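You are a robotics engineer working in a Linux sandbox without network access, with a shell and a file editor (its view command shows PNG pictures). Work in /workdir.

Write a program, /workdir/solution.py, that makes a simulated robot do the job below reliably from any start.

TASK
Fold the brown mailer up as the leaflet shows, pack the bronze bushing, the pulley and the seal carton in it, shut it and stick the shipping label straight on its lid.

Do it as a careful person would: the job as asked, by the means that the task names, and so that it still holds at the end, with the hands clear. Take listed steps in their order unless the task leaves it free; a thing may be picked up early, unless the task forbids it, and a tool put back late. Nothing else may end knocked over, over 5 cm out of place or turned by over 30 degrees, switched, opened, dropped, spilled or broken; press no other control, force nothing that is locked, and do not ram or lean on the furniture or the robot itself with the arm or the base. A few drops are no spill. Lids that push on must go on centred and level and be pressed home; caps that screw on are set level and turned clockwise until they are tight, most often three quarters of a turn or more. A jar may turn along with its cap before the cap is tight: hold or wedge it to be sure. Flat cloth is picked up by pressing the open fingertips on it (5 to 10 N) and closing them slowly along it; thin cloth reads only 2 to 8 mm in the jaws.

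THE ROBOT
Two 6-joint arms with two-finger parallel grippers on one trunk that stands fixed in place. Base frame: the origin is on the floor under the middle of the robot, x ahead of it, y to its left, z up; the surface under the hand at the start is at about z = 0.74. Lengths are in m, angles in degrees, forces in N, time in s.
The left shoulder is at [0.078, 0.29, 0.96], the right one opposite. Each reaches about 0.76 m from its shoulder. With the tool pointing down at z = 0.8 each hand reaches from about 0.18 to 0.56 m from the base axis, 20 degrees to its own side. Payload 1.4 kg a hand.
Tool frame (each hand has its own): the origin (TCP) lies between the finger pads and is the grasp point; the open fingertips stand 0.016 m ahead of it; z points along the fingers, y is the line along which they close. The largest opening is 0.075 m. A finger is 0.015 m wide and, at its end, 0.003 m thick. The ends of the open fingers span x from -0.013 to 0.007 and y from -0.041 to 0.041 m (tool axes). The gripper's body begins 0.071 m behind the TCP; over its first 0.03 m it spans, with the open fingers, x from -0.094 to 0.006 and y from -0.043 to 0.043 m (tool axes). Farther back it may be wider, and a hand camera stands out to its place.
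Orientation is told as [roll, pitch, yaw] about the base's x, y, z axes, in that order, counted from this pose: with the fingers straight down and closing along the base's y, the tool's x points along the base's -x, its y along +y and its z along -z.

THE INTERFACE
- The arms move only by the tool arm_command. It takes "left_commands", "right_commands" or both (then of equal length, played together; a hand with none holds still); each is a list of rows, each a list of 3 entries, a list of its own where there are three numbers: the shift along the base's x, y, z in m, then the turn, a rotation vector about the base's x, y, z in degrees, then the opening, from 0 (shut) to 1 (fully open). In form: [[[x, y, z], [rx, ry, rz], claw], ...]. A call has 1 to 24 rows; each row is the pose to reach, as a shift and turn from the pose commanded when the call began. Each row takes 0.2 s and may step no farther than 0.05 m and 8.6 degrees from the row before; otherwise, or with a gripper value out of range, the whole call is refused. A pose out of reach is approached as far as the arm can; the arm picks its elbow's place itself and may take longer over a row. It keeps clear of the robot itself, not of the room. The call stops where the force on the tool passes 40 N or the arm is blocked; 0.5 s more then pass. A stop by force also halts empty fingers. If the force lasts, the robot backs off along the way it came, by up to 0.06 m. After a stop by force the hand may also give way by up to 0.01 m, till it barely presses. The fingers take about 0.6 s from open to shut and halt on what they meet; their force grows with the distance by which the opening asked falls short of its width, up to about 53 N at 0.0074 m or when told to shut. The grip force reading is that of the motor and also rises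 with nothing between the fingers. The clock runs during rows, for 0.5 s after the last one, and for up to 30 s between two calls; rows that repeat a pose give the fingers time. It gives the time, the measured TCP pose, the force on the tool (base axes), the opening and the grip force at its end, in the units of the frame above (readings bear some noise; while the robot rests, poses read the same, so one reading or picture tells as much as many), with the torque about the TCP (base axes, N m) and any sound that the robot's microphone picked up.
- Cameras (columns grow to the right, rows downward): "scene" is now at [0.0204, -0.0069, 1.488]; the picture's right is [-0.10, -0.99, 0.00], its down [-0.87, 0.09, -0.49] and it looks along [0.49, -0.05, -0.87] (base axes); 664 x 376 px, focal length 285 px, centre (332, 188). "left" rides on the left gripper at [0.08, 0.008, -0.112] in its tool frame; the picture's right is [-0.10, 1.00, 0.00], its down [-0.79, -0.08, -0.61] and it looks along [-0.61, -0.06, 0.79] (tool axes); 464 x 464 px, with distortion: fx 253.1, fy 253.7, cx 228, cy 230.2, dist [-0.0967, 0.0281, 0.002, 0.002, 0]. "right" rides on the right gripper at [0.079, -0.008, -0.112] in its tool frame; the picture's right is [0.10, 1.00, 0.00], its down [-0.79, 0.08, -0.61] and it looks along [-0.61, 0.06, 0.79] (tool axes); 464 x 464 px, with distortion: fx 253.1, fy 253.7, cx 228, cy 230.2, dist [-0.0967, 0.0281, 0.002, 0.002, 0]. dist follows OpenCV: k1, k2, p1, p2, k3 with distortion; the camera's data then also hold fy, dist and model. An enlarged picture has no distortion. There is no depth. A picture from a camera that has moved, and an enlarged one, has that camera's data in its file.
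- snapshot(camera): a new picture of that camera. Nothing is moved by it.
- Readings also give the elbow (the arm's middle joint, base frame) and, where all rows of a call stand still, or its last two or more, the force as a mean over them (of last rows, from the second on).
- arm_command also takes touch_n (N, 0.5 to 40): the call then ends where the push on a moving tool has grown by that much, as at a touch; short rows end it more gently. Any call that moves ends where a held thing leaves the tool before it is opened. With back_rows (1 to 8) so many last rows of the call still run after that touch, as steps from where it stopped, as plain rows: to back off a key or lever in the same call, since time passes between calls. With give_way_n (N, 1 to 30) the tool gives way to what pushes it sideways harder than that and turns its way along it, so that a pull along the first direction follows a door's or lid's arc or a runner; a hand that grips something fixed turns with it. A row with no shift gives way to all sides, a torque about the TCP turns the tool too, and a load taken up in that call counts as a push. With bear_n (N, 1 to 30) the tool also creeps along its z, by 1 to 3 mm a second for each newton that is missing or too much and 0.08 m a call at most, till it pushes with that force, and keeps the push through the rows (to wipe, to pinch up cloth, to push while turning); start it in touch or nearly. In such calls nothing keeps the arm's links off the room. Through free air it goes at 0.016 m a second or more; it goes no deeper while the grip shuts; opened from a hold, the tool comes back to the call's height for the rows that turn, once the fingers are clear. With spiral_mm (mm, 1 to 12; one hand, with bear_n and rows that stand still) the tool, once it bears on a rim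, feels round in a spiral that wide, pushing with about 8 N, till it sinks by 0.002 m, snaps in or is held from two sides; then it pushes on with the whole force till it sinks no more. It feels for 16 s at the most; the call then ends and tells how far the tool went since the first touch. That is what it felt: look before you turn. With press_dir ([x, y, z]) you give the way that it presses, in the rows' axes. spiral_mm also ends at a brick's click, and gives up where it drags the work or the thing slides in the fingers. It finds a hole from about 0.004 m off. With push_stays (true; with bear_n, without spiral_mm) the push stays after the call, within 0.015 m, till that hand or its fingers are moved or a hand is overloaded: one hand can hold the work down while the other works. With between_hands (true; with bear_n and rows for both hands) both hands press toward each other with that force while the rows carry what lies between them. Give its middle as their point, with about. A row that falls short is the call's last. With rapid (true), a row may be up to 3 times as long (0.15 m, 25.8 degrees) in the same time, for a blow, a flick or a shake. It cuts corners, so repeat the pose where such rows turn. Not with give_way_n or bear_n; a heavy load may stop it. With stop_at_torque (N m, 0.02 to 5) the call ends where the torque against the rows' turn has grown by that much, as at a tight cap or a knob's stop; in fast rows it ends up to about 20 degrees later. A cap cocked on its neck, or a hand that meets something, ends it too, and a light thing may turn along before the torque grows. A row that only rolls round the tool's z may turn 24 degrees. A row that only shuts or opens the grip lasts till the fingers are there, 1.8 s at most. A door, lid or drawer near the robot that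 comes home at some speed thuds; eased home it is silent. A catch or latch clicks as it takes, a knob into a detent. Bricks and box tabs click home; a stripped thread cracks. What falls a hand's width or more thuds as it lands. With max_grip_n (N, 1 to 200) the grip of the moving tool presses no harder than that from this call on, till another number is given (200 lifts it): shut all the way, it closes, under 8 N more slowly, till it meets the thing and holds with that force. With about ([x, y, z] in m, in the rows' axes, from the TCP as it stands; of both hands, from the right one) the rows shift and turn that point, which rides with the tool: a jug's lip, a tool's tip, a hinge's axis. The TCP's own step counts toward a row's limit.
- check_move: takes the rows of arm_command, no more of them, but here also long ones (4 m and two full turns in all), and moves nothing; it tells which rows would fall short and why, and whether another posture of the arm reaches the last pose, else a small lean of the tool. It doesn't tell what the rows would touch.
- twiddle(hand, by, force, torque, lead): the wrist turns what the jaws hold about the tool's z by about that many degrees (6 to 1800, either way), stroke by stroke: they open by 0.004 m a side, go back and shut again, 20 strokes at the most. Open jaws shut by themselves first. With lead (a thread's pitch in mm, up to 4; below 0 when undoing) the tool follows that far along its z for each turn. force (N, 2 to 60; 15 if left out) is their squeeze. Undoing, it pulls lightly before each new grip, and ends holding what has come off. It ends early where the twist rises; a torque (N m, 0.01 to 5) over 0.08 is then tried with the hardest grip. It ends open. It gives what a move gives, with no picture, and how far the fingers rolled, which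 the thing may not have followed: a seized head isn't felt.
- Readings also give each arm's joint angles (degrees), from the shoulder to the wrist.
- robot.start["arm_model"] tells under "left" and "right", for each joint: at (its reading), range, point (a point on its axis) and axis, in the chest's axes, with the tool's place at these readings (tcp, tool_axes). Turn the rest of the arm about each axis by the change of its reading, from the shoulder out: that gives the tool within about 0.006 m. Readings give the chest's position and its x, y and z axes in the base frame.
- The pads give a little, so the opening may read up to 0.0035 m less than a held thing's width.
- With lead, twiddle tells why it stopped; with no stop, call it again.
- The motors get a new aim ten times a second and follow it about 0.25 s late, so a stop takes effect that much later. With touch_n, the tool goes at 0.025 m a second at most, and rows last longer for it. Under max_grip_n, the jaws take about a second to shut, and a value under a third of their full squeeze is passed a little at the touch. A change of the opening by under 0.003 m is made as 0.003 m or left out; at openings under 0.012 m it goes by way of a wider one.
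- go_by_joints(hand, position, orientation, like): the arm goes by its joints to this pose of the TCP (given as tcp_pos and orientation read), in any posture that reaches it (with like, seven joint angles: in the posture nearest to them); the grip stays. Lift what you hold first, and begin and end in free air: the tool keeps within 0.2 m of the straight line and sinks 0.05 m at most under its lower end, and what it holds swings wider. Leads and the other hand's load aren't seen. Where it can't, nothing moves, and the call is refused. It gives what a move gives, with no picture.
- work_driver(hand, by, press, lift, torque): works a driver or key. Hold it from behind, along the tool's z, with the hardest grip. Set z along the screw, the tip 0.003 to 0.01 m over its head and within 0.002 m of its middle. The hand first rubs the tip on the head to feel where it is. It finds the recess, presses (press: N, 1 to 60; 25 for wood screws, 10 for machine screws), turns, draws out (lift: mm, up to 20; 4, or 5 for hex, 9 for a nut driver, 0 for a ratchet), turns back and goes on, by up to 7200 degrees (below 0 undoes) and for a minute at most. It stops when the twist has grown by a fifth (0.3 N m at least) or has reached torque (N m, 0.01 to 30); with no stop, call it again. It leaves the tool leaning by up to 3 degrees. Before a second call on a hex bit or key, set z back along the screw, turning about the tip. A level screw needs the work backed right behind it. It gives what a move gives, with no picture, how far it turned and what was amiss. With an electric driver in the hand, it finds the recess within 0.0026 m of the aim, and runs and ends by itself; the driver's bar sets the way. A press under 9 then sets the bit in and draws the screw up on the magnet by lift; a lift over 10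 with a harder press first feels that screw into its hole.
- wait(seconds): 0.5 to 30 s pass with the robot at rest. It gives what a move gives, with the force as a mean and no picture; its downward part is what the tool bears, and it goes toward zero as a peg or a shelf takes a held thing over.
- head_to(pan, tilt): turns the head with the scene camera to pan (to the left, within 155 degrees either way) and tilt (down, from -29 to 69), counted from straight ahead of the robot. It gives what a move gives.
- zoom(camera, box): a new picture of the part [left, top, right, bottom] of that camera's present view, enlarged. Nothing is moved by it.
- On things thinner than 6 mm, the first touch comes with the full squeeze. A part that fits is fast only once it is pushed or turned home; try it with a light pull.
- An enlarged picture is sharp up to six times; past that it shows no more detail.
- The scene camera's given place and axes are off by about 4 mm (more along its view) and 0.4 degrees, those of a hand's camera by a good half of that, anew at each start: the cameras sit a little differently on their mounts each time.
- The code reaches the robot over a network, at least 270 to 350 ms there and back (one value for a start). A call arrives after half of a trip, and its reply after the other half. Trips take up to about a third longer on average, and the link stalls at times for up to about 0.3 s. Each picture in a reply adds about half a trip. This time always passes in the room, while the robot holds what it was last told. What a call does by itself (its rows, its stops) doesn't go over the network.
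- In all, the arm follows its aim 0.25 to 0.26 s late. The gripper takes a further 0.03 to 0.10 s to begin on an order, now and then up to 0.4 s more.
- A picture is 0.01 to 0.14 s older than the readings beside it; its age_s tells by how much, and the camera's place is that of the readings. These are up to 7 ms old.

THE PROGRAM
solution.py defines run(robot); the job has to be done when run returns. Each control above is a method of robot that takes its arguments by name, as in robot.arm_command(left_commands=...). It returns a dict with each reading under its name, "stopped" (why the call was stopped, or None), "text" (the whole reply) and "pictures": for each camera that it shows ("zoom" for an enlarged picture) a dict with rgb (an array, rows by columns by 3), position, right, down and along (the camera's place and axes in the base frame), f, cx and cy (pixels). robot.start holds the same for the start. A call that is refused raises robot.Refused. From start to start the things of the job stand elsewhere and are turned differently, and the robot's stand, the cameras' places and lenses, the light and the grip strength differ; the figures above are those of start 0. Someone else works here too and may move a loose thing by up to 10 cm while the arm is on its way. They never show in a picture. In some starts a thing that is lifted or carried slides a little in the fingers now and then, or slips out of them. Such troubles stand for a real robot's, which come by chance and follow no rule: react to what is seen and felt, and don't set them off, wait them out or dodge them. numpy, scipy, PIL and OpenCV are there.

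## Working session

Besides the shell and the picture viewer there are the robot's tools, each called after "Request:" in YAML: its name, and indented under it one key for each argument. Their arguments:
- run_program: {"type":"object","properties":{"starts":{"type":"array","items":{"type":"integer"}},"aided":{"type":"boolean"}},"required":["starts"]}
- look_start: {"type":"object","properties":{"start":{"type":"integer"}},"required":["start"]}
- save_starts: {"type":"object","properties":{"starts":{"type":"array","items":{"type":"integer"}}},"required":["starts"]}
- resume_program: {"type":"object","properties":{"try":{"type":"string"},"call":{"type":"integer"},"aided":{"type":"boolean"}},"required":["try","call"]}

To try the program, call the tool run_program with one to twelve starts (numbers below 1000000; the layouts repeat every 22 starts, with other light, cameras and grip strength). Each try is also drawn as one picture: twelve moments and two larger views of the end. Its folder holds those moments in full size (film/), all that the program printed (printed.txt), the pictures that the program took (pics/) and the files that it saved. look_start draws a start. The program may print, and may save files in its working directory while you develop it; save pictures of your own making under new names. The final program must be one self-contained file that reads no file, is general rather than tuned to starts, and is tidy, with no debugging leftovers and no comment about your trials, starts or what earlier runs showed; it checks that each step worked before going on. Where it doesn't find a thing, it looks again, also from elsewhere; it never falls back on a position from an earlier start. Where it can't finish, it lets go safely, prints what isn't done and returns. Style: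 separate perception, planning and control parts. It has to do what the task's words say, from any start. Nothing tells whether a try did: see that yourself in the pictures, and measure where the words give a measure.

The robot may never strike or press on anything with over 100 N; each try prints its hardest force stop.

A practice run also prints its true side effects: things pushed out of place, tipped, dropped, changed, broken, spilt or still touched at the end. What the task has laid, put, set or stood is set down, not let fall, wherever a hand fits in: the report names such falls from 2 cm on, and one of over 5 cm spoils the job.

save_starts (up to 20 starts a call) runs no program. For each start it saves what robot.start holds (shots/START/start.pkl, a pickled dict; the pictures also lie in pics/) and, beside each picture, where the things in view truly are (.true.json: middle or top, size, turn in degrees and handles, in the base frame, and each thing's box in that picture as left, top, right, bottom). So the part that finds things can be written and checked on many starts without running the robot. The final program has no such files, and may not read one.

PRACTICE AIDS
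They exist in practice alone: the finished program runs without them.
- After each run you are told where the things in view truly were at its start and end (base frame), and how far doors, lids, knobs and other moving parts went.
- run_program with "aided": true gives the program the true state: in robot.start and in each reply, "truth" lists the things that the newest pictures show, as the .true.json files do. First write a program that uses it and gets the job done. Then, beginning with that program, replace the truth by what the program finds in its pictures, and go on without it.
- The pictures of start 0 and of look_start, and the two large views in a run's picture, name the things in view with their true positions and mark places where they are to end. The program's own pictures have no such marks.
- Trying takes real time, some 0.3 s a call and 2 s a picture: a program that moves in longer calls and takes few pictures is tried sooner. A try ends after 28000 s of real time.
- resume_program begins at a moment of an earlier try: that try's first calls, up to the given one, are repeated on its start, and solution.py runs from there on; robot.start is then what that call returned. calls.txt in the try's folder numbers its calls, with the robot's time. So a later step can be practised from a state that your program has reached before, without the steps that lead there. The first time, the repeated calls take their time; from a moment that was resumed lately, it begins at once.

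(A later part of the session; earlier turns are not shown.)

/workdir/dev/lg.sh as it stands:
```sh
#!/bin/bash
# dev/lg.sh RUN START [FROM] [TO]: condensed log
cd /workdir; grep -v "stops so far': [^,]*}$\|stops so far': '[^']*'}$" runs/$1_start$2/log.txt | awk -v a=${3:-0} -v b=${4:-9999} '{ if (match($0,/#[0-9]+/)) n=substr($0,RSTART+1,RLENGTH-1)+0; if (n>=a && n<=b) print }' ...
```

Request:
run_program:
  starts: [10,16,6,12,3,19,1,4,15,18,21,11]
  aided: true

```text
start 10: the program ran to its end; ended at 2029 s after 881 calls; force stops 1, the hardest at 40 N; side effects: mp label is still touched; picture: runs/109_start10/film.png
truly, at the start (base frame, m): brown mailer middle [0.492, 0.094, 0.741], turned -76.0 degrees; bronze bushing middle [0.465, 0.484, 0.749], turned 74.0 degrees; brown mailer inside top [0.496, 0.095, 0.743], turned -76.0 degrees; pulley middle [0.456, 0.389, 0.748], turned -90.0 degrees; seal carton middle [0.572, 0.316, 0.748], turned 110.0 degrees; brown mailer right front ear middle [0.441, -0.036, 0.741], turned to -0.0 degrees (shut 90.0, open 0.0); brown mailer front wall middle [0.412, 0.073, 0.741], turned to 0.0 degrees (shut 90.0, open 0.0); brown mailer left front ear middle [0.385, 0.182, 0.741], turned to -0.0 degrees (shut 90.0, open 0.0); brown mailer right outer wall middle [0.523, -0.028, 0.741], turned to -0.0 degrees (shut 90.0, open 0.0); brown mailer right wall top middle [0.532, -0.061, 0.741], turned to -0.0 degrees (shut 90.0, open 0.0); brown mailer right inner wall middle [0.54, -0.094, 0.741], turned to -0.0 degrees (shut 90.0, open 0.0); brown mailer left outer wall middle [0.461, 0.215, 0.741], turned to -0.0 degrees (shut 90.0, open 0.0); brown mailer right back ear middle [0.599, 0.005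, 0.741], turned to 0.0 degrees (shut 90.0, open 0.0); brown mailer left wall top middle [0.453, 0.248, 0.741], turned to -0.0 degrees (shut 90.0, open 0.0); brown mailer back wall middle [0.573, 0.114, 0.741], turned to -0.0 degrees (shut 90.0, open 0.0); brown mailer left inner wall middle [0.444, 0.281, 0.741], turned to -0.0 degrees (shut 90.0, open 0.0)
truly, at the end (base frame, m): brown mailer middle [0.408, 0.034, 0.741], turned -93.0 degrees; bronze bushing middle [0.418, 0.081, 0.752], turned 56.0 degrees; shipping label middle [0.412, 0.01, 0.805], turned -92.0 degrees; brown mailer lid middle [0.408, 0.034, 0.802], turned to 91.4 degrees (shut 90.0, open 0.0); brown mailer back wall middle [0.458, 0.031, 0.773], turned to 91.2 degrees (shut 90.0, open 0.0); brown mailer front wall middle [0.356, 0.036, 0.773], turned to 89.2 degrees (shut 90.0, open 0.0); brown mailer tuck flap middle [0.359, 0.036, 0.772], turned to 88.1 degrees (shut 90.0, open 0.0); brown mailer right lid wing middle [0.405, -0.046, 0.779], turned to 96.5 degrees (shut 90.0, open 0.0); brown mailer right wall top middle [0.403, -0.057, 0.805], turned to 80.1 degrees (shut 90.0, open 0.0); brown mailer right inner wall middle [0.404, -0.053, 0.775], turned to 99.1 degrees (shut 90.0, open 0.0); brown mailer right outer wall middle [0.403, -0.06, 0.773], turned to 89.6 degrees (shut 90.0, open 0.0); brown mailer right front ear middle [0.374, -0.055, 0.772], turned to 89.5 degrees (shut 90.0, open 0.0); brown mailer left wall top middle [0.412, 0.124, 0.805], turned to 80.5 degrees (shut 90.0, open 0.0); brown mailer left inner wall middle [0.412, 0.12, 0.775], turned to 98.8 degrees (shut 90.0, open 0.0); label feeder middle [0.619, -0.236, 0.777], turned -80.0 degrees; leaflet middle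 [0.859, -0.006, 0.873], turned -101.0 degrees
truly, parts that move: brown mailer right front ear turns from 90 (shut) to 0 (open) degrees: -0 at the start, -78.9 to 172 on the way, 89.5 at the end; brown mailer front wall turns from 90 (shut) to 0 (open) degrees: 0 at the start, 0 to 161.7 on the way, 89.2 at the end; brown mailer left front ear turns from 90 (shut) to 0 (open) degrees: -0 at the start, -78.9 to 172 on the way, 89.5 at the end; brown mailer right outer wall turns from 90 (shut) to 0 (open) degrees: -0 at the start, -0.1 to 90.6 on the way, 89.6 at the end; brown mailer right wall top turns from 90 (shut) to 0 (open) degrees: -0 at the start, -0.7 to 98.4 on the way, 80.1 at the end; brown mailer right inner wall turns from 90 (shut) to 0 (open) degrees: -0 at the start, -0.1 to 111 on the way, 99.1 at the end; brown mailer left outer wall turns from 90 (shut) to 0 (open) degrees: -0 at the start, -0.1 to 90.6 on the way, 89.6 at the end; brown mailer right back ear turns from 90 (shut) to 0 (open) degrees: 0 at the start, -65.6 to 172 on the way, 89.5 at the end

start 16: the program ran to its end; ended at 1984 s after 861 calls; force stops 2, the hardest at 40 N; side effects: none; picture: runs/109_start16/film.png
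truly, at the start (base frame, m): brown mailer middle [0.431, 0.008, 0.741], turned -136.0 degrees; bronze bushing middle [0.496, 0.224, 0.749], turned -100.0 degrees; brown mailer inside top [0.434, 0.005, 0.743], turned -136.0 degrees; pulley middle [0.417, 0.299, 0.748], turned -156.0 degrees; seal carton middle [0.623, 0.241, 0.748], turned -107.0 degrees; shipping label middle [0.607, -0.302, 0.815], turned -93.0 degrees; brown mailer front wall middle [0.373, 0.067, 0.741], turned to 0.0 degrees (shut 90.0, open 0.0); brown mailer left front ear middle [0.455, 0.145, 0.741], turned to -0.0 degrees (shut 90.0, open 0.0); brown mailer right front ear middle [0.294, -0.013, 0.741], turned to -0.0 degrees (shut 90.0, open 0.0); brown mailer left outer wall middle [0.521, 0.095, 0.741], turned to -0.0 degrees (shut 90.0, open 0.0); brown mailer right outer wall middle [0.342, -0.08, 0.741], turned to -0.0 degrees (shut 90.0, open 0.0); brown mailer left wall top middle [0.546, 0.119, 0.741], turned to -0.0 degrees (shut 90.0, open 0.0); brown mailer right inner wall middle [0.293, -0.128, 0.741], turned to -0.0 degrees (shut 90.0, open 0.0); brown mailer right lid wing middle [0.471, -0.183, 0.741], turned to 0.0 degrees (shut 90.0, open 0.0); brown mailer right wall top middle [0.317, -0.104, 0.741], turned to -0.0 degrees (shut 90.0, open 0.0); brown mailer left inner wall middle [0.57, 0.143, 0.741], turned to -0.0 degrees (shut 90.0, open 0.0)
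truly, at the end (base frame, m): brown mailer middle [0.391, 0.035, 0.741], turned -86.0 degrees; bronze bushing middle [0.402, 0.09, 0.752], turned -84.0 degrees; shipping label middle [0.392, 0.01, 0.804], turned -87.0 degrees; brown mailer left wall top middle [0.385, 0.125, 0.805], turned to 80.8 degrees (shut 90.0, open 0.0); brown mailer left outer wall middle [0.385, 0.128, 0.773], turned to 89.6 degrees (shut 90.0, open 0.0); brown mailer left inner wall middle [0.385, 0.121, 0.775], turned to 98.5 degrees (shut 90.0, open 0.0); brown mailer left lid wing middle [0.387, 0.115, 0.779], turned to 93.4 degrees (shut 90.0, open 0.0)
truly, parts that move: brown mailer front wall turns from 90 (shut) to 0 (open) degrees: 0 at the start, 0 to 161.5 on the way, 89.3 at the end; brown mailer left front ear turns from 90 (shut) to 0 (open) degrees: -0 at the start, -78.9 to 172 on the way, 89.5 at the end; brown mailer right front ear turns from 90 (shut) to 0 (open) degrees: -0 at the start, -78.9 to 172 on the way, 89.5 at the end; brown mailer left outer wall turns from 90 (shut) to 0 (open) degrees: -0 at the start, -2.5 to 90.6 on the way, 89.6 at the end; brown mailer right outer wall turns from 90 (shut) to 0 (open) degrees: -0 at the start, -0.5 to 90.8 on the way, 89.6 at the end; brown mailer left wall top turns from 90 (shut) to 0 (open) degrees: -0 at the start, -0.4 to 98.4 on the way, 80.8 at the end; brown mailer right inner wall turns from 90 (shut) to 0 (open) degrees: -0 at the start, -0 to 111.1 on the way, 96.9 at the end; brown mailer right lid wing turns from 90 (shut) to 0 (open) degrees: 0 at the start, 0 to 172 on the way, 93.4 at the end

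start 6: the program ran to its end; ended at 2189 s after 941 calls; force stops 0; side effects: none; picture: runs/109_start6/film.png
truly, at the start (base frame, m): brown mailer middle [0.545, 0.021, 0.741], turned 80.0 degrees; bronze bushing middle [0.336, 0.26, 0.749], turned -6.0 degrees; brown mailer inside top [0.541, 0.022, 0.743], turned 80.0 degrees; pulley middle [0.624, 0.361, 0.748], turned 3.0 degrees; seal carton middle [0.437, 0.252, 0.748], turned 59.0 degrees; shipping label middle [0.448, -0.389, 0.815], turned -59.0 degrees; brown mailer right lid wing middle [0.401, 0.153, 0.741], turned to 0.0 degrees (shut 90.0, open 0.0); brown mailer left lid wing middle [0.365, -0.054, 0.741], turned to 0.0 degrees (shut 90.0, open 0.0); brown mailer tuck flap middle [0.307, 0.063, 0.741], turned to -0.0 degrees (shut 90.0, open 0.0); brown mailer left back ear middle [0.446, -0.076, 0.741], turned to 0.0 degrees (shut 90.0, open 0.0); brown mailer lid middle [0.383, 0.049, 0.741], turned to -0.0 degrees (shut 90.0, open 0.0); brown mailer right back ear middle [0.484, 0.146, 0.741], turned to 0.0 degrees (shut 90.0, open 0.0); brown mailer back wall middle [0.463, 0.036, 0.741], turned to -0.0 degrees (shut 90.0, open 0.0); brown mailer left wall top middle [0.518, -0.136, 0.741], turned to -0.0 degrees (shut 90.0, open 0.0); brown mailer left inner wall middle [0.512, -0.17, 0.741], turned to -0.0 degrees (shut 90.0, open 0.0); brown mailer left outer wall middle [0.524, -0.102, 0.741], turned to -0.0 degrees (shut 90.0, open 0.0)
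truly, at the end (base frame, m): brown mailer middle [0.416, 0.031, 0.741], turned -80.0 degrees; bronze bushing middle [0.424, 0.084, 0.752], turned 38.0 degrees; shipping label middle [0.425, 0.009, 0.804], turned -80.0 degrees; label feeder middle [0.489, -0.365, 0.777], turned -59.0 degrees; brown mailer left wall top middle [0.401, 0.12, 0.805], turned to 80.6 degrees (shut 90.0, open 0.0); brown mailer left outer wall middle [0.401, 0.123, 0.773], turned to 89.6 degrees (shut 90.0, open 0.0)
truly, parts that move: brown mailer right lid wing turns from 90 (shut) to 0 (open) degrees: 0 at the start, 0 to 172 on the way, 92.8 at the end; brown mailer left lid wing turns from 90 (shut) to 0 (open) degrees: 0 at the start, 0 to 172 on the way, 94.5 at the end; brown mailer tuck flap turns from 90 (shut) to 0 (open) degrees: -0 at the start, -0 to 134.1 on the way, 88.1 at the end; brown mailer left back ear turns from 90 (shut) to 0 (open) degrees: 0 at the start, -63 to 172 on the way, 89.5 at the end; brown mailer lid turns from 90 (shut) to 0 (open) degrees: -0 at the start, -63.7 to 91.5 on the way, 91.5 at the end; brown mailer right back ear turns from 90 (shut) to 0 (open) degrees: 0 at the start, -37 to 171.3 on the way, 89.5 at the end; brown mailer back wall turns from 90 (shut) to 0 (open) degrees: -0 at the start, -0 to 157.4 on the way, 91.1 at the end; brown mailer left wall top turns from 90 (shut) to 0 (open) degrees: -0 at the start, -1.7 to 98.1 on the way, 80.6 at the end

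start 12: the program ran to its end; ended at 2141 s after 893 calls; force stops 1, the hardest at 40 N; side effects: none; picture: runs/109_start12/film.png
truly, at the start (base frame, m): brown mailer middle [0.36, -0.035, 0.741], turned 145.0 degrees; bronze bushing middle [0.378, 0.181, 0.749], turned 32.0 degrees; brown mailer inside top [0.357, -0.039, 0.743], turned 145.0 degrees; pulley middle [0.43, 0.25, 0.748], turned -78.0 degrees; seal carton middle [0.493, 0.11, 0.748], turned 172.0 degrees; shipping label middle [0.379, -0.43, 0.815], turned -58.0 degrees; brown mailer back wall middle [0.312, -0.103, 0.741], turned to -0.0 degrees (shut 90.0, open 0.0); brown mailer right front ear middle [0.315, 0.096, 0.741], turned to -0.0 degrees (shut 90.0, open 0.0); brown mailer lid middle [0.265, -0.17, 0.741], turned to -0.0 degrees (shut 90.0, open 0.0); brown mailer right outer wall middle [0.257, 0.036, 0.741], turned to -0.0 degrees (shut 90.0, open 0.0); brown mailer right wall top middle [0.229, 0.057, 0.741], turned to -0.0 degrees (shut 90.0, open 0.0); brown mailer right back ear middle [0.221, -0.037, 0.741], turned to 0.0 degrees (shut 90.0, open 0.0); brown mailer left back ear middle [0.405, -0.167, 0.741], turned to 0.0 degrees (shut 90.0, open 0.0); brown mailer right inner wall middle [0.201, 0.076, 0.741], turned to -0.0 degrees (shut 90.0, open 0.0); brown mailer front wall middle [0.407, 0.032, 0.741], turned to 0.0 degrees (shut 90.0, open 0.0); brown mailer right lid wing middle [0.179, -0.109, 0.741], turned to 0.0 degrees (shut 90.0, open 0.0)
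truly, at the end (base frame, m): brown mailer middle [0.397, 0.037, 0.741], turned -88.0 degrees; bronze bushing middle [0.401, 0.085, 0.752], turned 66.0 degrees; shipping label middle [0.401, 0.02, 0.804], turned -88.0 degrees; label feeder middle [0.42, -0.404, 0.777], turned -58.0 degrees; brown mailer left wall top middle [0.393, 0.128, 0.805], turned to 80.5 degrees (shut 90.0, open 0.0); brown mailer left outer wall middle [0.393, 0.131, 0.773], turned to 89.6 degrees (shut 90.0, open 0.0); brown mailer left inner wall middle [0.393, 0.124, 0.775], turned to 98.8 degrees (shut 90.0, open 0.0); brown mailer left lid wing middle [0.395, 0.118, 0.779], turned to 93.4 degrees (shut 90.0, open 0.0)
truly, parts that move: brown mailer back wall turns from 90 (shut) to 0 (open) degrees: -0 at the start, -0 to 158.4 on the way, 91.2 at the end; brown mailer right front ear turns from 90 (shut) to 0 (open) degrees: -0 at the start, -78.9 to 172 on the way, 89.5 at the end; brown mailer lid turns from 90 (shut) to 0 (open) degrees: -0 at the start, -66.5 to 91.5 on the way, 91.5 at the end; brown mailer right outer wall turns from 90 (shut) to 0 (open) degrees: -0 at the start, -0.1 to 90.6 on the way, 89.6 at the end; brown mailer right wall top turns from 90 (shut) to 0 (open) degrees: -0 at the start, -0 to 98.3 on the way, 81.7 at the end; brown mailer right back ear turns from 90 (shut) to 0 (open) degrees: 0 at the start, -69.6 to 172 on the way, 89.5 at the end; brown mailer left back ear turns from 90 (shut) to 0 (open) degrees: 0 at the start, -69.6 to 172 on the way, 89.5 at the end; brown mailer right inner wall turns from 90 (shut) to 0 (open) degrees: -0 at the start, -0 to 111.3 on the way, 97.5 at the end

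start 3: the program ran to its end; ended at 1980 s after 834 calls; force stops 0; side effects: none; picture: runs/109_start3/film.png
truly, at the start (base frame, m): brown mailer middle [0.338, -0.002, 0.741], turned -105.0 degrees; bronze bushing middle [0.548, 0.393, 0.749], turned -131.0 degrees; brown mailer inside top [0.342, -0.003, 0.743], turned -105.0 degrees; pulley middle [0.503, 0.249, 0.748], turned -151.0 degrees; seal carton middle [0.418, 0.375, 0.748], turned 86.0 degrees; shipping label middle [0.408, -0.379, 0.815], turned -92.0 degrees; brown mailer right front ear middle [0.23, -0.089, 0.741], turned to -0.0 degrees (shut 90.0, open 0.0); brown mailer right outer wall middle [0.305, -0.122, 0.741], turned to -0.0 degrees (shut 90.0, open 0.0); brown mailer front wall middle [0.258, 0.02, 0.741], turned to 0.0 degrees (shut 90.0, open 0.0); brown mailer right wall top middle [0.296, -0.156, 0.741], turned to -0.0 degrees (shut 90.0, open 0.0); brown mailer right inner wall middle [0.287, -0.188, 0.741], turned to -0.0 degrees (shut 90.0, open 0.0); brown mailer right back ear middle [0.387, -0.132, 0.741], turned to 0.0 degrees (shut 90.0, open 0.0); brown mailer back wall middle [0.418, -0.023, 0.741], turned to -0.0 degrees (shut 90.0, open 0.0); brown mailer left inner wall middle [0.389, 0.185, 0.741], turned to -0.0 degrees (shut 90.0, open 0.0); brown mailer left wall top middle [0.38, 0.153, 0.741], turned to -0.0 degrees (shut 90.0, open 0.0); brown mailer left front ear middle [0.289, 0.129, 0.741], turned to -0.0 degrees (shut 90.0, open 0.0)
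truly, at the end (base frame, m): brown mailer middle [0.412, 0.033, 0.741], turned -88.0 degrees; bronze bushing middle [0.414, 0.085, 0.752], turned -129.0 degrees; shipping label middle [0.417, 0.008, 0.804], turned -90.0 degrees; label feeder middle [0.456, -0.38, 0.777], turned -92.0 degrees; brown mailer left wall top middle [0.409, 0.123, 0.805], turned to 81.2 degrees (shut 90.0, open 0.0); brown mailer left outer wall middle [0.409, 0.127, 0.773], turned to 89.6 degrees (shut 90.0, open 0.0); brown mailer left inner wall middle [0.409, 0.119, 0.775], turned to 98.1 degrees (shut 90.0, open 0.0)
truly, parts that move: brown mailer right front ear turns from 90 (shut) to 0 (open) degrees: -0 at the start, -78.9 to 172 on the way, 89.5 at the end; brown mailer right outer wall turns from 90 (shut) to 0 (open) degrees: -0 at the start, -0.1 to 92 on the way, 89.7 at the end; brown mailer front wall turns from 90 (shut) to 0 (open) degrees: 0 at the start, 0 to 161.6 on the way, 89.3 at the end; brown mailer right wall top turns from 90 (shut) to 0 (open) degrees: -0 at the start, -0.4 to 81.5 on the way, 79.2 at the end; brown mailer right inner wall turns from 90 (shut) to 0 (open) degrees: -0 at the start, -0 to 111.7 on the way, 100 at the end; brown mailer right back ear turns from 90 (shut) to 0 (open) degrees: 0 at the start, -68.1 to 172 on the way, 89.5 at the end; brown mailer back wall turns from 90 (shut) to 0 (open) degrees: -0 at the start, -0 to 158 on the way, 91.1 at the end; brown mailer left inner wall turns from 90 (shut) to 0 (open) degrees: -0 at the start, -0 to 109.8 on the way, 98.1 at the end

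start 19: the program ran to its end; ended at 2333 s after 971 calls; force stops 2, the hardest at 40 N; side effects: none; picture: runs/109_start19/film.png
truly, at the start (base frame, m): brown mailer middle [0.489, 0.12, 0.741], turned 126.0 degrees; bronze bushing middle [0.366, 0.439, 0.749], turned -31.0 degrees; brown mailer inside top [0.486, 0.117, 0.743], turned 126.0 degrees; pulley middle [0.501, 0.417, 0.748], turned 103.0 degrees; seal carton middle [0.691, 0.348, 0.748], turned -111.0 degrees; shipping label middle [0.601, -0.137, 0.815], turned -124.0 degrees; brown mailer tuck flap middle [0.294, -0.024, 0.741], turned to -0.0 degrees (shut 90.0, open 0.0); brown mailer lid middle [0.356, 0.022, 0.741], turned to -0.0 degrees (shut 90.0, open 0.0); brown mailer right lid wing middle [0.294, 0.107, 0.741], turned to 0.0 degrees (shut 90.0, open 0.0); brown mailer back wall middle [0.422, 0.07, 0.741], turned to -0.0 degrees (shut 90.0, open 0.0); brown mailer left lid wing middle [0.419, -0.062, 0.741], turned to 0.0 degrees (shut 90.0, open 0.0); brown mailer right inner wall middle [0.374, 0.276, 0.741], turned to -0.0 degrees (shut 90.0, open 0.0); brown mailer right back ear middle [0.356, 0.162, 0.741], turned to 0.0 degrees (shut 90.0, open 0.0); brown mailer right wall top middle [0.394, 0.248, 0.741], turned to -0.0 degrees (shut 90.0, open 0.0); brown mailer right outer wall middle [0.415, 0.22, 0.741], turned to -0.0 degrees (shut 90.0, open 0.0); brown mailer left back ear middle [0.49, -0.019, 0.741], turned to 0.0 degrees (shut 90.0, open 0.0)
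truly, at the end (base frame, m): brown mailer middle [0.397, 0.03, 0.741], turned -91.0 degrees; bronze bushing middle [0.413, 0.086, 0.752], turned -35.0 degrees; shipping label middle [0.399, 0.009, 0.804], turned -92.0 degrees; brown mailer left wall top middle [0.399, 0.12, 0.805], turned to 80.4 degrees (shut 90.0, open 0.0); brown mailer left outer wall middle [0.399, 0.123, 0.773], turned to 89.6 degrees (shut 90.0, open 0.0)
truly, parts that move: brown mailer tuck flap turns from 90 (shut) to 0 (open) degrees: -0 at the start, -0 to 133.8 on the way, 88.1 at the end; brown mailer lid turns from 90 (shut) to 0 (open) degrees: -0 at the start, -62.8 to 91.5 on the way, 91.5 at the end; brown mailer right lid wing turns from 90 (shut) to 0 (open) degrees: 0 at the start, 0 to 172 on the way, 93.2 at the end; brown mailer back wall turns from 90 (shut) to 0 (open) degrees: -0 at the start, -0.1 to 157 on the way, 91.1 at the end; brown mailer left lid wing turns from 90 (shut) to 0 (open) degrees: 0 at the start, 0 to 172 on the way, 93.3 at the end; brown mailer right inner wall turns from 90 (shut) to 0 (open) degrees: -0 at the start, -0.1 to 111.2 on the way, 97.5 at the end; brown mailer right back ear turns from 90 (shut) to 0 (open) degrees: 0 at the start, -36.3 to 167.6 on the way, 89.5 at the end; brown mailer right wall top turns from 90 (shut) to 0 (open) degrees: -0 at the start, -0.7 to 98.1 on the way, 81.7 at the end

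start 1: the program ran to its end; ended at 2166 s after 913 calls; force stops 0; side effects: none; picture: runs/109_start1/film.png
truly, at the start (base frame, m): brown mailer middle [0.532, 0.1, 0.741], turned 131.0 degrees; bronze bushing middle [0.402, 0.443, 0.749], turned -126.0 degrees; brown mailer inside top [0.529, 0.097, 0.743], turned 131.0 degrees; pulley middle [0.413, 0.337, 0.748], turned 26.0 degrees; seal carton middle [0.616, 0.275, 0.748], turned -121.0 degrees; shipping label middle [0.575, -0.277, 0.815], turned -113.0 degrees; brown mailer right lid wing middle [0.339, 0.07, 0.741], turned to 0.0 degrees (shut 90.0, open 0.0); brown mailer tuck flap middle [0.351, -0.06, 0.741], turned to -0.0 degrees (shut 90.0, open 0.0); brown mailer lid middle [0.409, -0.009, 0.741], turned to -0.0 degrees (shut 90.0, open 0.0); brown mailer right back ear middle [0.396, 0.13, 0.741], turned to 0.0 degrees (shut 90.0, open 0.0); brown mailer back wall middle [0.47, 0.045, 0.741], turned to -0.0 degrees (shut 90.0, open 0.0); brown mailer right inner wall middle [0.404, 0.245, 0.741], turned to -0.0 degrees (shut 90.0, open 0.0); brown mailer left lid wing middle [0.478, -0.088, 0.741], turned to 0.0 degrees (shut 90.0, open 0.0); brown mailer right wall top middle [0.426, 0.22, 0.741], turned to -0.0 degrees (shut 90.0, open 0.0); brown mailer right outer wall middle [0.449, 0.194, 0.741], turned to -0.0 degrees (shut 90.0, open 0.0); brown mailer left back ear middle [0.545, -0.038, 0.741], turned to 0.0 degrees (shut 90.0, open 0.0)
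truly, at the end (base frame, m): brown mailer middle [0.405, 0.024, 0.741], turned -92.0 degrees; bronze bushing middle [0.412, 0.078, 0.752], turned -119.0 degrees; shipping label middle [0.406, 0.005, 0.804], turned -91.0 degrees; brown mailer left wall top middle [0.407, 0.115, 0.805], turned to 80.9 degrees (shut 90.0, open 0.0)
truly, parts that move: brown mailer right lid wing turns from 90 (shut) to 0 (open) degrees: 0 at the start, 0 to 172 on the way, 94.3 at the end; brown mailer tuck flap turns from 90 (shut) to 0 (open) degrees: -0 at the start, -0 to 134.5 on the way, 88.1 at the end; brown mailer lid turns from 90 (shut) to 0 (open) degrees: -0 at the start, -64.3 to 91.5 on the way, 91.5 at the end; brown mailer right back ear turns from 90 (shut) to 0 (open) degrees: 0 at the start, -37.6 to 169.9 on the way, 89.5 at the end; brown mailer back wall turns from 90 (shut) to 0 (open) degrees: -0 at the start, -0.2 to 158.2 on the way, 91.1 at the end; brown mailer right inner wall turns from 90 (shut) to 0 (open) degrees: -0 at the start, -0 to 110.4 on the way, 97.9 at the end; brown mailer left lid wing turns from 90 (shut) to 0 (open) degrees: 0 at the start, 0 to 172 on the way, 93.8 at the end; brown mailer right wall top turns from 90 (shut) to 0 (open) degrees: -0 at the start, -0.1 to 98.2 on the way, 81.4 at the end

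start 4: the program ran to its end; ended at 191 s after 84 calls; force stops 0; side effects: none; picture: runs/109_start4/film.png
truly, at the start (base frame, m): brown mailer middle [0.361, 0.098, 0.741], turned -127.0 degrees; bronze bushing middle [0.416, 0.391, 0.749], turned 8.0 degrees; brown mailer inside top [0.364, 0.095, 0.743], turned -127.0 degrees; pulley middle [0.605, 0.334, 0.748], turned 37.0 degrees; seal carton middle [0.317, 0.54, 0.748], turned 86.0 degrees; shipping label middle [0.507, -0.196, 0.815], turned -69.0 degrees; brown mailer left front ear middle [0.363, 0.236, 0.741], turned to -0.0 degrees (shut 90.0, open 0.0); label feeder middle [0.551, -0.179, 0.777], turned -69.0 degrees; brown mailer left wall top middle [0.456, 0.226, 0.741], turned to -0.0 degrees (shut 90.0, open 0.0); brown mailer left inner wall middle [0.477, 0.253, 0.741], turned to -0.0 degrees (shut 90.0, open 0.0); brown mailer left outer wall middle [0.435, 0.198, 0.741], turned to -0.0 degrees (shut 90.0, open 0.0); brown mailer front wall middle [0.294, 0.147, 0.741], turned to 0.0 degrees (shut 90.0, open 0.0); brown mailer right lid wing middle [0.429, -0.085, 0.741], turned to 0.0 degrees (shut 90.0, open 0.0); brown mailer right inner wall middle [0.245, -0.058, 0.741], turned to -0.0 degrees (shut 90.0, open 0.0); brown mailer right back ear middle [0.359, -0.041, 0.741], turned to 0.0 degrees (shut 90.0, open 0.0); brown mailer right wall top middle [0.265, -0.031, 0.741], turned to -0.0 degrees (shut 90.0, open 0.0)
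truly, at the end (base frame, m): brown mailer middle [0.361, 0.098, 0.741], turned -127.0 degrees; bronze bushing middle [0.416, 0.391, 0.749], turned 8.0 degrees; brown mailer inside top [0.364, 0.095, 0.743], turned -127.0 degrees; pulley middle [0.605, 0.334, 0.748], turned 37.0 degrees; seal carton middle [0.317, 0.54, 0.748], turned 86.0 degrees; shipping label middle [0.507, -0.196, 0.815], turned -69.0 degrees; brown mailer left front ear middle [0.363, 0.236, 0.741], turned to -0.0 degrees (shut 90.0, open 0.0); brown mailer left inner wall middle [0.477, 0.253, 0.741], turned to -0.0 degrees (shut 90.0, open 0.0); brown mailer left wall top middle [0.456, 0.226, 0.741], turned to -0.0 degrees (shut 90.0, open 0.0); brown mailer left outer wall middle [0.435, 0.198, 0.741], turned to -0.0 degrees (shut 90.0, open 0.0); brown mailer front wall middle [0.294, 0.147, 0.741], turned to 0.0 degrees (shut 90.0, open 0.0)
truly, parts that move: brown mailer left front ear turns from 90 (shut) to 0 (open) degrees: -0 at the start, -0 to -0 on the way, -0 at the end; brown mailer left wall top turns from 90 (shut) to 0 (open) degrees: -0 at the start, -0 to -0 on the way, -0 at the end; brown mailer left inner wall turns from 90 (shut) to 0 (open) degrees: -0 at the start, -0 to -0 on the way, -0 at the end; brown mailer left outer wall turns from 90 (shut) to 0 (open) degrees: -0 at the start, -0 to -0 on the way, -0 at the end; brown mailer front wall turns from 90 (shut) to 0 (open) degrees: 0 at the start, 0 to 0 on the way, 0 at the end; brown mailer right lid wing turns from 90 (shut) to 0 (open) degrees: 0 at the start, 0 to 0 on the way, 0 at the end; brown mailer right inner wall turns from 90 (shut) to 0 (open) degrees: -0 at the start, -0 to -0 on the way, -0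 at the end; brown mailer right back ear turns from 90 (shut) to 0 (open) degrees: 0 at the start, 0 to 0 on the way, 0 at the end

start 15: the program ran to its end; ended at 182 s after 83 calls; force stops 0; side effects: none; picture: runs/109_start15/film.png
truly, at the start (base frame, m): brown mailer middle [0.461, 0.135, 0.741], turned -95.0 degrees; bronze bushing middle [0.581, 0.303, 0.749], turned 83.0 degrees; brown mailer inside top [0.465, 0.135, 0.743], turned -95.0 degrees; pulley middle [0.745, 0.274, 0.748], turned 18.0 degrees; seal carton middle [0.511, 0.436, 0.748], turned -37.0 degrees; shipping label middle [0.412, -0.253, 0.815], turned -114.0 degrees; brown mailer left front ear middle [0.39, 0.255, 0.741], turned to -0.0 degrees (shut 90.0, open 0.0); brown mailer right front ear middle [0.369, 0.031, 0.741], turned to -0.0 degrees (shut 90.0, open 0.0); brown mailer left wall top middle [0.476, 0.294, 0.741], turned to -0.0 degrees (shut 90.0, open 0.0); brown mailer left outer wall middle [0.473, 0.26, 0.741], turned to -0.0 degrees (shut 90.0, open 0.0); brown mailer left inner wall middle [0.479, 0.328, 0.741], turned to -0.0 degrees (shut 90.0, open 0.0); brown mailer front wall middle [0.379, 0.143, 0.741], turned to 0.0 degrees (shut 90.0, open 0.0); brown mailer right wall top middle [0.446, -0.024, 0.741], turned to -0.0 degrees (shut 90.0, open 0.0); brown mailer right outer wall middle [0.449, 0.011, 0.741], turned to -0.0 degrees (shut 90.0, open 0.0); brown mailer right inner wall middle [0.443, -0.058, 0.741], turned to -0.0 degrees (shut 90.0, open 0.0); brown mailer left back ear middle [0.553, 0.239, 0.741], turned to 0.0 degrees (shut 90.0, open 0.0)
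truly, at the end (base frame, m): brown mailer middle [0.461, 0.135, 0.741], turned -95.0 degrees; bronze bushing middle [0.581, 0.303, 0.749], turned 83.0 degrees; brown mailer inside top [0.465, 0.135, 0.743], turned -95.0 degrees; pulley middle [0.745, 0.274, 0.748], turned 18.0 degrees; seal carton middle [0.511, 0.436, 0.748], turned -37.0 degrees; shipping label middle [0.412, -0.253, 0.815], turned -114.0 degrees; label feeder middle [0.456, -0.273, 0.777], turned -114.0 degrees; brown mailer left front ear middle [0.39, 0.255, 0.741], turned to -0.0 degrees (shut 90.0, open 0.0); brown mailer left inner wall middle [0.479, 0.328, 0.741], turned to -0.0 degrees (shut 90.0, open 0.0); brown mailer left wall top middle [0.476, 0.294, 0.741], turned to -0.0 degrees (shut 90.0, open 0.0); brown mailer left outer wall middle [0.473, 0.26, 0.741], turned to -0.0 degrees (shut 90.0, open 0.0); brown mailer front wall middle [0.379, 0.143, 0.741], turned to 0.0 degrees (shut 90.0, open 0.0)
truly, parts that move: brown mailer left front ear turns from 90 (shut) to 0 (open) degrees: -0 at the start, -0 to -0 on the way, -0 at the end; brown mailer right front ear turns from 90 (shut) to 0 (open) degrees: -0 at the start, -0 to -0 on the way, -0 at the end; brown mailer left wall top turns from 90 (shut) to 0 (open) degrees: -0 at the start, -0 to -0 on the way, -0 at the end; brown mailer left outer wall turns from 90 (shut) to 0 (open) degrees: -0 at the start, -0 to -0 on the way, -0 at the end; brown mailer left inner wall turns from 90 (shut) to 0 (open) degrees: -0 at the start, -0 to -0 on the way, -0 at the end; brown mailer front wall turns from 90 (shut) to 0 (open) degrees: 0 at the start, 0 to 0 on the way, 0 at the end; brown mailer right wall top turns from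 90 (shut) to 0 (open) degrees: -0 at the start, -0 to -0 on the way, -0 at the end; brown mailer right outer wall turns from 90 (shut) to 0 (open) degrees: -0 at the start, -0 to -0 on the way, -0 at the end

start 18: the program ran to its end; ended at 2045 s after 851 calls; force stops 0; side effects: none; picture: runs/109_start18/film.png
truly, at the start (base frame, m): brown mailer middle [0.447, 0.017, 0.741], turned -79.0 degrees; bronze bushing middle [0.427, 0.408, 0.749], turned 124.0 degrees; brown mailer inside top [0.451, 0.018, 0.743], turned -79.0 degrees; pulley middle [0.53, 0.365, 0.748], turned 5.0 degrees; seal carton middle [0.561, 0.281, 0.748], turned -6.0 degrees; shipping label middle [0.589, -0.223, 0.815], turned -109.0 degrees; brown mailer left inner wall middle [0.409, 0.207, 0.741], turned to -0.0 degrees (shut 90.0, open 0.0); brown mailer left wall top middle [0.415, 0.174, 0.741], turned to -0.0 degrees (shut 90.0, open 0.0); brown mailer left outer wall middle [0.422, 0.14, 0.741], turned to -0.0 degrees (shut 90.0, open 0.0); brown mailer left front ear middle [0.345, 0.111, 0.741], turned to -0.0 degrees (shut 90.0, open 0.0); brown mailer left back ear middle [0.505, 0.143, 0.741], turned to 0.0 degrees (shut 90.0, open 0.0); brown mailer left lid wing middle [0.587, 0.152, 0.741], turned to 0.0 degrees (shut 90.0, open 0.0); brown mailer right inner wall middle [0.485, -0.173, 0.741], turned to -0.0 degrees (shut 90.0, open 0.0); brown mailer right front ear middle [0.389, -0.109, 0.741], turned to -0.0 degrees (shut 90.0, open 0.0); brown mailer front wall middle [0.366, 0.001, 0.741], turned to 0.0 degrees (shut 90.0, open 0.0); brown mailer right wall top middle [0.478, -0.14, 0.741], turned to -0.0 degrees (shut 90.0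, open 0.0)
truly, at the end (base frame, m): brown mailer middle [0.403, 0.037, 0.741], turned -93.0 degrees; bronze bushing middle [0.422, 0.091, 0.752], turned 125.0 degrees; shipping label middle [0.409, 0.012, 0.804], turned -92.0 degrees; brown mailer left wall top middle [0.407, 0.127, 0.805], turned to 82.4 degrees (shut 90.0, open 0.0); brown mailer left outer wall middle [0.407, 0.131, 0.773], turned to 89.6 degrees (shut 90.0, open 0.0)
truly, parts that move: brown mailer left inner wall turns from 90 (shut) to 0 (open) degrees: -0 at the start, -0.2 to 110 on the way, 96.9 at the end; brown mailer left wall top turns from 90 (shut) to 0 (open) degrees: -0 at the start, -0.7 to 98 on the way, 82.4 at the end; brown mailer left outer wall turns from 90 (shut) to 0 (open) degrees: -0 at the start, -1.9 to 90.6 on the way, 89.6 at the end; brown mailer left front ear turns from 90 (shut) to 0 (open) degrees: -0 at the start, -74.6 to 172 on the way, 89.5 at the end; brown mailer left back ear turns from 90 (shut) to 0 (open) degrees: 0 at the start, -63.5 to 172 on the way, 89.5 at the end; brown mailer left lid wing turns from 90 (shut) to 0 (open) degrees: 0 at the start, -0.1 to 172 on the way, 97.2 at the end; brown mailer right inner wall turns from 90 (shut) to 0 (open) degrees: -0 at the start, -0 to 111.2 on the way, 98.8 at the end; brown mailer right front ear turns from 90 (shut) to 0 (open) degrees: -0 at the start, -74.6 to 172 on the way, 89.5 at the end

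start 21: the program ran to its end; ended at 465 s after 207 calls; force stops 0; side effects: none; picture: runs/109_start21/film.png
truly, at the start (base frame, m): brown mailer middle [0.494, -0.153, 0.741], turned 26.0 degrees; bronze bushing middle [0.506, 0.258, 0.749], turned 156.0 degrees; brown mailer inside top [0.493, -0.149, 0.743], turned 26.0 degrees; pulley middle [0.532, 0.158, 0.748], turned 57.0 degrees; seal carton middle [0.312, 0.337, 0.748], turned 2.0 degrees; shipping label middle [0.389, -0.375, 0.815], turned -84.0 degrees; brown mailer left back ear middle [0.357, -0.129, 0.741], turned to 0.0 degrees (shut 90.0, open 0.0); brown mailer left outer wall middle [0.382, -0.207, 0.741], turned to -0.0 degrees (shut 90.0, open 0.0); brown mailer left wall top middle [0.35, -0.223, 0.741], turned to -0.0 degrees (shut 90.0, open 0.0); brown mailer left inner wall middle [0.32, -0.237, 0.741], turned to -0.0 degrees (shut 90.0, open 0.0); brown mailer left lid wing middle [0.328, -0.051, 0.741], turned to 0.0 degrees (shut 90.0, open 0.0); brown mailer left front ear middle [0.429, -0.275, 0.741], turned to -0.0 degrees (shut 90.0, open 0.0); brown mailer back wall middle [0.458, -0.078, 0.741], turned to -0.0 degrees (shut 90.0, open 0.0); brown mailer tuck flap middle [0.388, 0.065, 0.741], turned to -0.0 degrees (shut 90.0, open 0.0); brown mailer lid middle [0.422, -0.005, 0.741], turned to -0.0 degrees (shut 90.0, open 0.0); label feeder middle [0.436, -0.37, 0.777], turned -84.0 degrees
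truly, at the end (base frame, m): brown mailer middle [0.381, 0.043, 0.742], turned -60.0 degrees; bronze bushing middle [0.535, 0.381, 0.749], turned 174.0 degrees; brown mailer inside top [0.384, 0.045, 0.743], turned -60.0 degrees; pulley middle [0.343, 0.498, 0.748], turned 109.0 degrees; seal carton middle [0.493, 0.501, 0.748], turned -72.0 degrees; shipping label middle [0.389, -0.375, 0.815], turned -84.0 degrees; label feeder middle [0.436, -0.37, 0.777], turned -84.0 degrees; brown mailer left inner wall middle [0.283, 0.211, 0.742], turned to -0.0 degrees (shut 90.0, open 0.0); brown mailer left wall top middle [0.3, 0.182, 0.742], turned to 0.1 degrees (shut 90.0, open 0.0); brown mailer left back ear middle [0.395, 0.182, 0.742], turned to 0.0 degrees (shut 90.0, open 0.0); brown mailer left lid wing middle [0.47, 0.217, 0.742], turned to 0.3 degrees (shut 90.0, open 0.0); brown mailer left outer wall middle [0.318, 0.152, 0.742], turned to 0.0 degrees (shut 90.0, open 0.0)
truly, parts that move: brown mailer left back ear turns from 90 (shut) to 0 (open) degrees: 0 at the start, 0 to 0 on the way, 0 at the end; brown mailer left outer wall turns from 90 (shut) to 0 (open) degrees: -0 at the start, -0 to -0 on the way, 0 at the end; brown mailer left wall top turns from 90 (shut) to 0 (open) degrees: -0 at the start, -0 to 0.2 on the way, 0.1 at the end; brown mailer left inner wall turns from 90 (shut) to 0 (open) degrees: -0 at the start, -0 to -0 on the way, -0 at the end; brown mailer left lid wing turns from 90 (shut) to 0 (open) degrees: 0 at the start, 0 to 0.3 on the way, 0.3 at the end; brown mailer left front ear turns from 90 (shut) to 0 (open) degrees: -0 at the start, -0.2 to 0.1 on the way, 0.1 at the end; brown mailer back wall turns from 90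 (shut) to 0 (open) degrees: -0 at the start, -0 to 0.1 on the way, 0 at the end; brown mailer tuck flap turns from 90 (shut) to 0 (open) degrees: -0 at the start, -0 to 51.3 on the way, 22.4 at the end

start 11: the program ran to its end; ended at 2022 s after 818 calls; force stops 0; side effects: none; picture: runs/109_start11/film.png
truly, at the start (base frame, m): brown mailer middle [0.482, 0.039, 0.741], turned 132.0 degrees; bronze bushing middle [0.516, 0.287, 0.749], turned 23.0 degrees; brown mailer inside top [0.479, 0.037, 0.743], turned 132.0 degrees; pulley middle [0.554, 0.414, 0.748], turned 35.0 degrees; seal carton middle [0.586, 0.19, 0.748], turned 10.0 degrees; shipping label middle [0.448, -0.339, 0.815], turned -124.0 degrees; brown mailer tuck flap middle [0.301, -0.121, 0.741], turned to -0.0 degrees (shut 90.0, open 0.0); brown mailer lid middle [0.359, -0.07, 0.741], turned to -0.0 degrees (shut 90.0, open 0.0); brown mailer right lid wing middle [0.29, 0.009, 0.741], turned to 0.0 degrees (shut 90.0, open 0.0); brown mailer left lid wing middle [0.429, -0.148, 0.741], turned to 0.0 degrees (shut 90.0, open 0.0); brown mailer back wall middle [0.42, -0.016, 0.741], turned to -0.0 degrees (shut 90.0, open 0.0); brown mailer right back ear middle [0.346, 0.069, 0.741], turned to 0.0 degrees (shut 90.0, open 0.0); brown mailer left back ear middle [0.496, -0.099, 0.741], turned to 0.0 degrees (shut 90.0, open 0.0); brown mailer right inner wall middle [0.353, 0.184, 0.741], turned to -0.0 degrees (shut 90.0, open 0.0); brown mailer right wall top middle [0.376, 0.159, 0.741], turned to -0.0 degrees (shut 90.0, open 0.0); brown mailer right outer wall middle [0.399, 0.133, 0.741], turned to -0.0 degrees (shut 90.0, open 0.0)
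truly, at the end (base frame, m): brown mailer middle [0.411, 0.031, 0.741], turned -94.0 degrees; bronze bushing middle [0.421, 0.085, 0.752], turned 38.0 degrees; shipping label middle [0.413, 0.006, 0.804], turned -94.0 degrees; label feeder middle [0.488, -0.366, 0.777], turned -124.0 degrees; brown mailer left wall top middle [0.418, 0.121, 0.805], turned to 80.5 degrees (shut 90.0, open 0.0)
truly, parts that move: brown mailer tuck flap turns from 90 (shut) to 0 (open) degrees: -0 at the start, -0 to 136.9 on the way, 88.1 at the end; brown mailer lid turns from 90 (shut) to 0 (open) degrees: -0 at the start, -66.3 to 91.5 on the way, 91.5 at the end; brown mailer right lid wing turns from 90 (shut) to 0 (open) degrees: 0 at the start, 0 to 172 on the way, 94.1 at the end; brown mailer left lid wing turns from 90 (shut) to 0 (open) degrees: 0 at the start, -0.2 to 172 on the way, 94 at the end; brown mailer back wall turns from 90 (shut) to 0 (open) degrees: -0 at the start, -1.1 to 155 on the way, 91.1 at the end; brown mailer right back ear turns from 90 (shut) to 0 (open) degrees: 0 at the start, -32.1 to 171.4 on the way, 89.5 at the end; brown mailer left back ear turns from 90 (shut) to 0 (open) degrees: 0 at the start, -58.6 to 172 on the way, 89.5 at the end; brown mailer right inner wall turns from 90 (shut) to 0 (open) degrees: -0 at the start, -0 to 110.7 on the way, 97.3 at the end
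```

```bash
cd /workdir; for s in 10 16 6 12 3 19 1 4 15 18 21 11; do echo "--- $s"; grep -h "Trouble\|FAILED\|CRASH\|Stopped\|FINISHED\|STOP" runs/109_start$s/log.txt | cut -c1-200; done; for s in 4 15; do dev/lg.sh 109 $s | cut -c1-200 | tail -22; done
```

```text
--- 10
!! Trouble with the back wall: stopped in row 4 (right hand): the force on the tool passed its limit at 40 N (the readings are from after the stop); the commanded pose is now the measured one
!! Trouble with the left front ear: the left hand is held up
FAILED right hand out of reach, approached as far as the arm can: row 11 (row 11: the arm would meet the other arm; short by 0.005 m and 0.0 degrees)
--- 16
!! Trouble with dragging the blank: stopped in row 13 (left hand): the force on the tool passed its limit at 40 N (the readings are from after the stop); the commanded pose is now the measured one
  !! Trouble with the left inner wall: stopped in row 1 (left hand): the force on the tool passed its limit at 40 N (the readings are from after the stop); the commanded pose is now the measured one
FINISHED
--- 6
!! Trouble with the left front ear: the left hand is held up
FINISHED
--- 12
!! Trouble with dragging the blank: the right hand cannot reach [ 0.5 -0.1  0.8]
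!! Trouble with the front wall: stopped in row 4 (left hand): the force on the tool passed its limit at 40 N (the readings are from after the stop); the commanded pose is now the measured one
FINISHED
--- 3
!! Trouble with the left front ear: the left hand is held up
FINISHED
--- 19
!! Trouble with dragging the blank: the right hand cannot reach [0.6 0.  0.7]
!! Trouble with dragging the blank: the right hand cannot reach [ 0.5 -0.1  0.7]
!! Trouble with dragging the blank: stopped in row 13 (left hand): the force on the tool passed its limit at 40 N (the readings are from after the stop); the commanded pose is now the measured one
!! Trouble with the left front ear: the left hand is held up
!! Trouble with the left side wall: stopped in row 4 (right hand): the force on the tool passed its limit at 40 N (the readings are from after the stop); the commanded pose is now the measured one
!! Trouble with packing the pulley: stopped in row 6 (left hand): the held thing left the tool; the commanded pose is now the measured one
FINISHED
--- 1
!! Trouble with dragging the blank: the right hand cannot reach [ 0.6 -0.1  0.8]
!! Trouble with dragging the blank: the right hand cannot reach [ 0.5 -0.1  0.8]
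!! Trouble with the left front ear: the left hand is held up
FINISHED
--- 4
!! Trouble with setting the pulley aside: the pulley has been moved
!! Trouble with setting the pulley aside: the pulley has been moved
!! Trouble with setting the pulley aside: the pulley has been moved
FAILED setting the pulley aside did not come right
--- 15
!! Trouble with setting the pulley aside: the pulley has been moved
!! Trouble with setting the pulley aside: the pulley has been moved
!! Trouble with setting the pulley aside: the pulley has been moved
FAILED setting the pulley aside did not come right
--- 18
!! Trouble with the left front ear: the left hand is held up
FINISHED
--- 21
!! Trouble with the front wall: the finger missed the flap's edge
!! Trouble with the front wall: the finger missed the flap's edge
!! Trouble with the front wall: the finger missed the flap's edge
FAILED the front wall did not come right
--- 11
FINISHED
#0 == finding the mailer, the parts and the label (0 s)
table 0.230 0.705 (361,98,-127)
#48 look p22 1s (361,98,-127) d(-6,1,0)  
#48 == laying out the blank (92 s)
#48 > setting the pulley aside
  carry take lean 0 put tilt 0 z [0.0, 0.0, -1.0] x [-0.3, -1.0, 0.0]
!! Trouble with setting the pulley aside: the pulley has been moved
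#60 look p25 1s (361,98,-127) d(-6,1,0)  
#60 > setting the pulley aside
  carry take lean 0 put tilt 0 z [0.0, 0.0, -1.0] x [-0.3, -1.0, 0.0]
!! Trouble with setting the pulley aside: the pulley has been moved
#72 look p28 1s (361,98,-127) d(-6,1,0)  
#72 > setting the pulley aside
  carry take lean 0 put tilt 0 z [0.0, 0.0, -1.0] x [-0.3, -1.0, 0.0]
!! Trouble with setting the pulley aside: the pulley has been moved
#84 look p31 1s (361,98,-127) d(-6,1,0)  
FAILED setting the pulley aside did not come right
calls 84 real 140 s
#50 look p22 1s (461,135,-95) d(-1,-0,-1)  
#50 == laying out the blank (92 s)
#50 > setting the pulley aside
  cost left 40 best_option<best_option
  carry take lean 50 put tilt 3 z [0.43, 0.63, -0.64] x [-0.3, -0.6, -0.8]
  #53 hand pulley p24 NONE true (745,274,748,18) tilt 0
!! Trouble with setting the pulley aside: the pulley has been moved
#61 look p25 1s (461,135,-95) d(-1,-0,-1)  
#61 > setting the pulley aside
  cost left 41 best_option<best_option
  carry take lean 50 put tilt 3 z [0.43, 0.63, -0.64] x [-0.3, -0.6, -0.8]
  #64 hand pulley p27 NONE true (745,274,748,18) tilt 0
!! Trouble with setting the pulley aside: the pulley has been moved
#72 look p28 1s (461,135,-95) d(-1,-0,-1)  
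#72 > setting the pulley aside
  cost left 41 best_option<best_option
  carry take lean 50 put tilt 3 z [0.43, 0.63, -0.64] x [-0.3, -0.6, -0.8]
  #75 hand pulley p30 NONE true (745,274,748,18) tilt 0
!! Trouble with setting the pulley aside: the pulley has been moved
#83 look p31 1s (461,135,-95) d(-1,-0,-1)  
FAILED setting the pulley aside did not come right
calls 83 real 136 s
```

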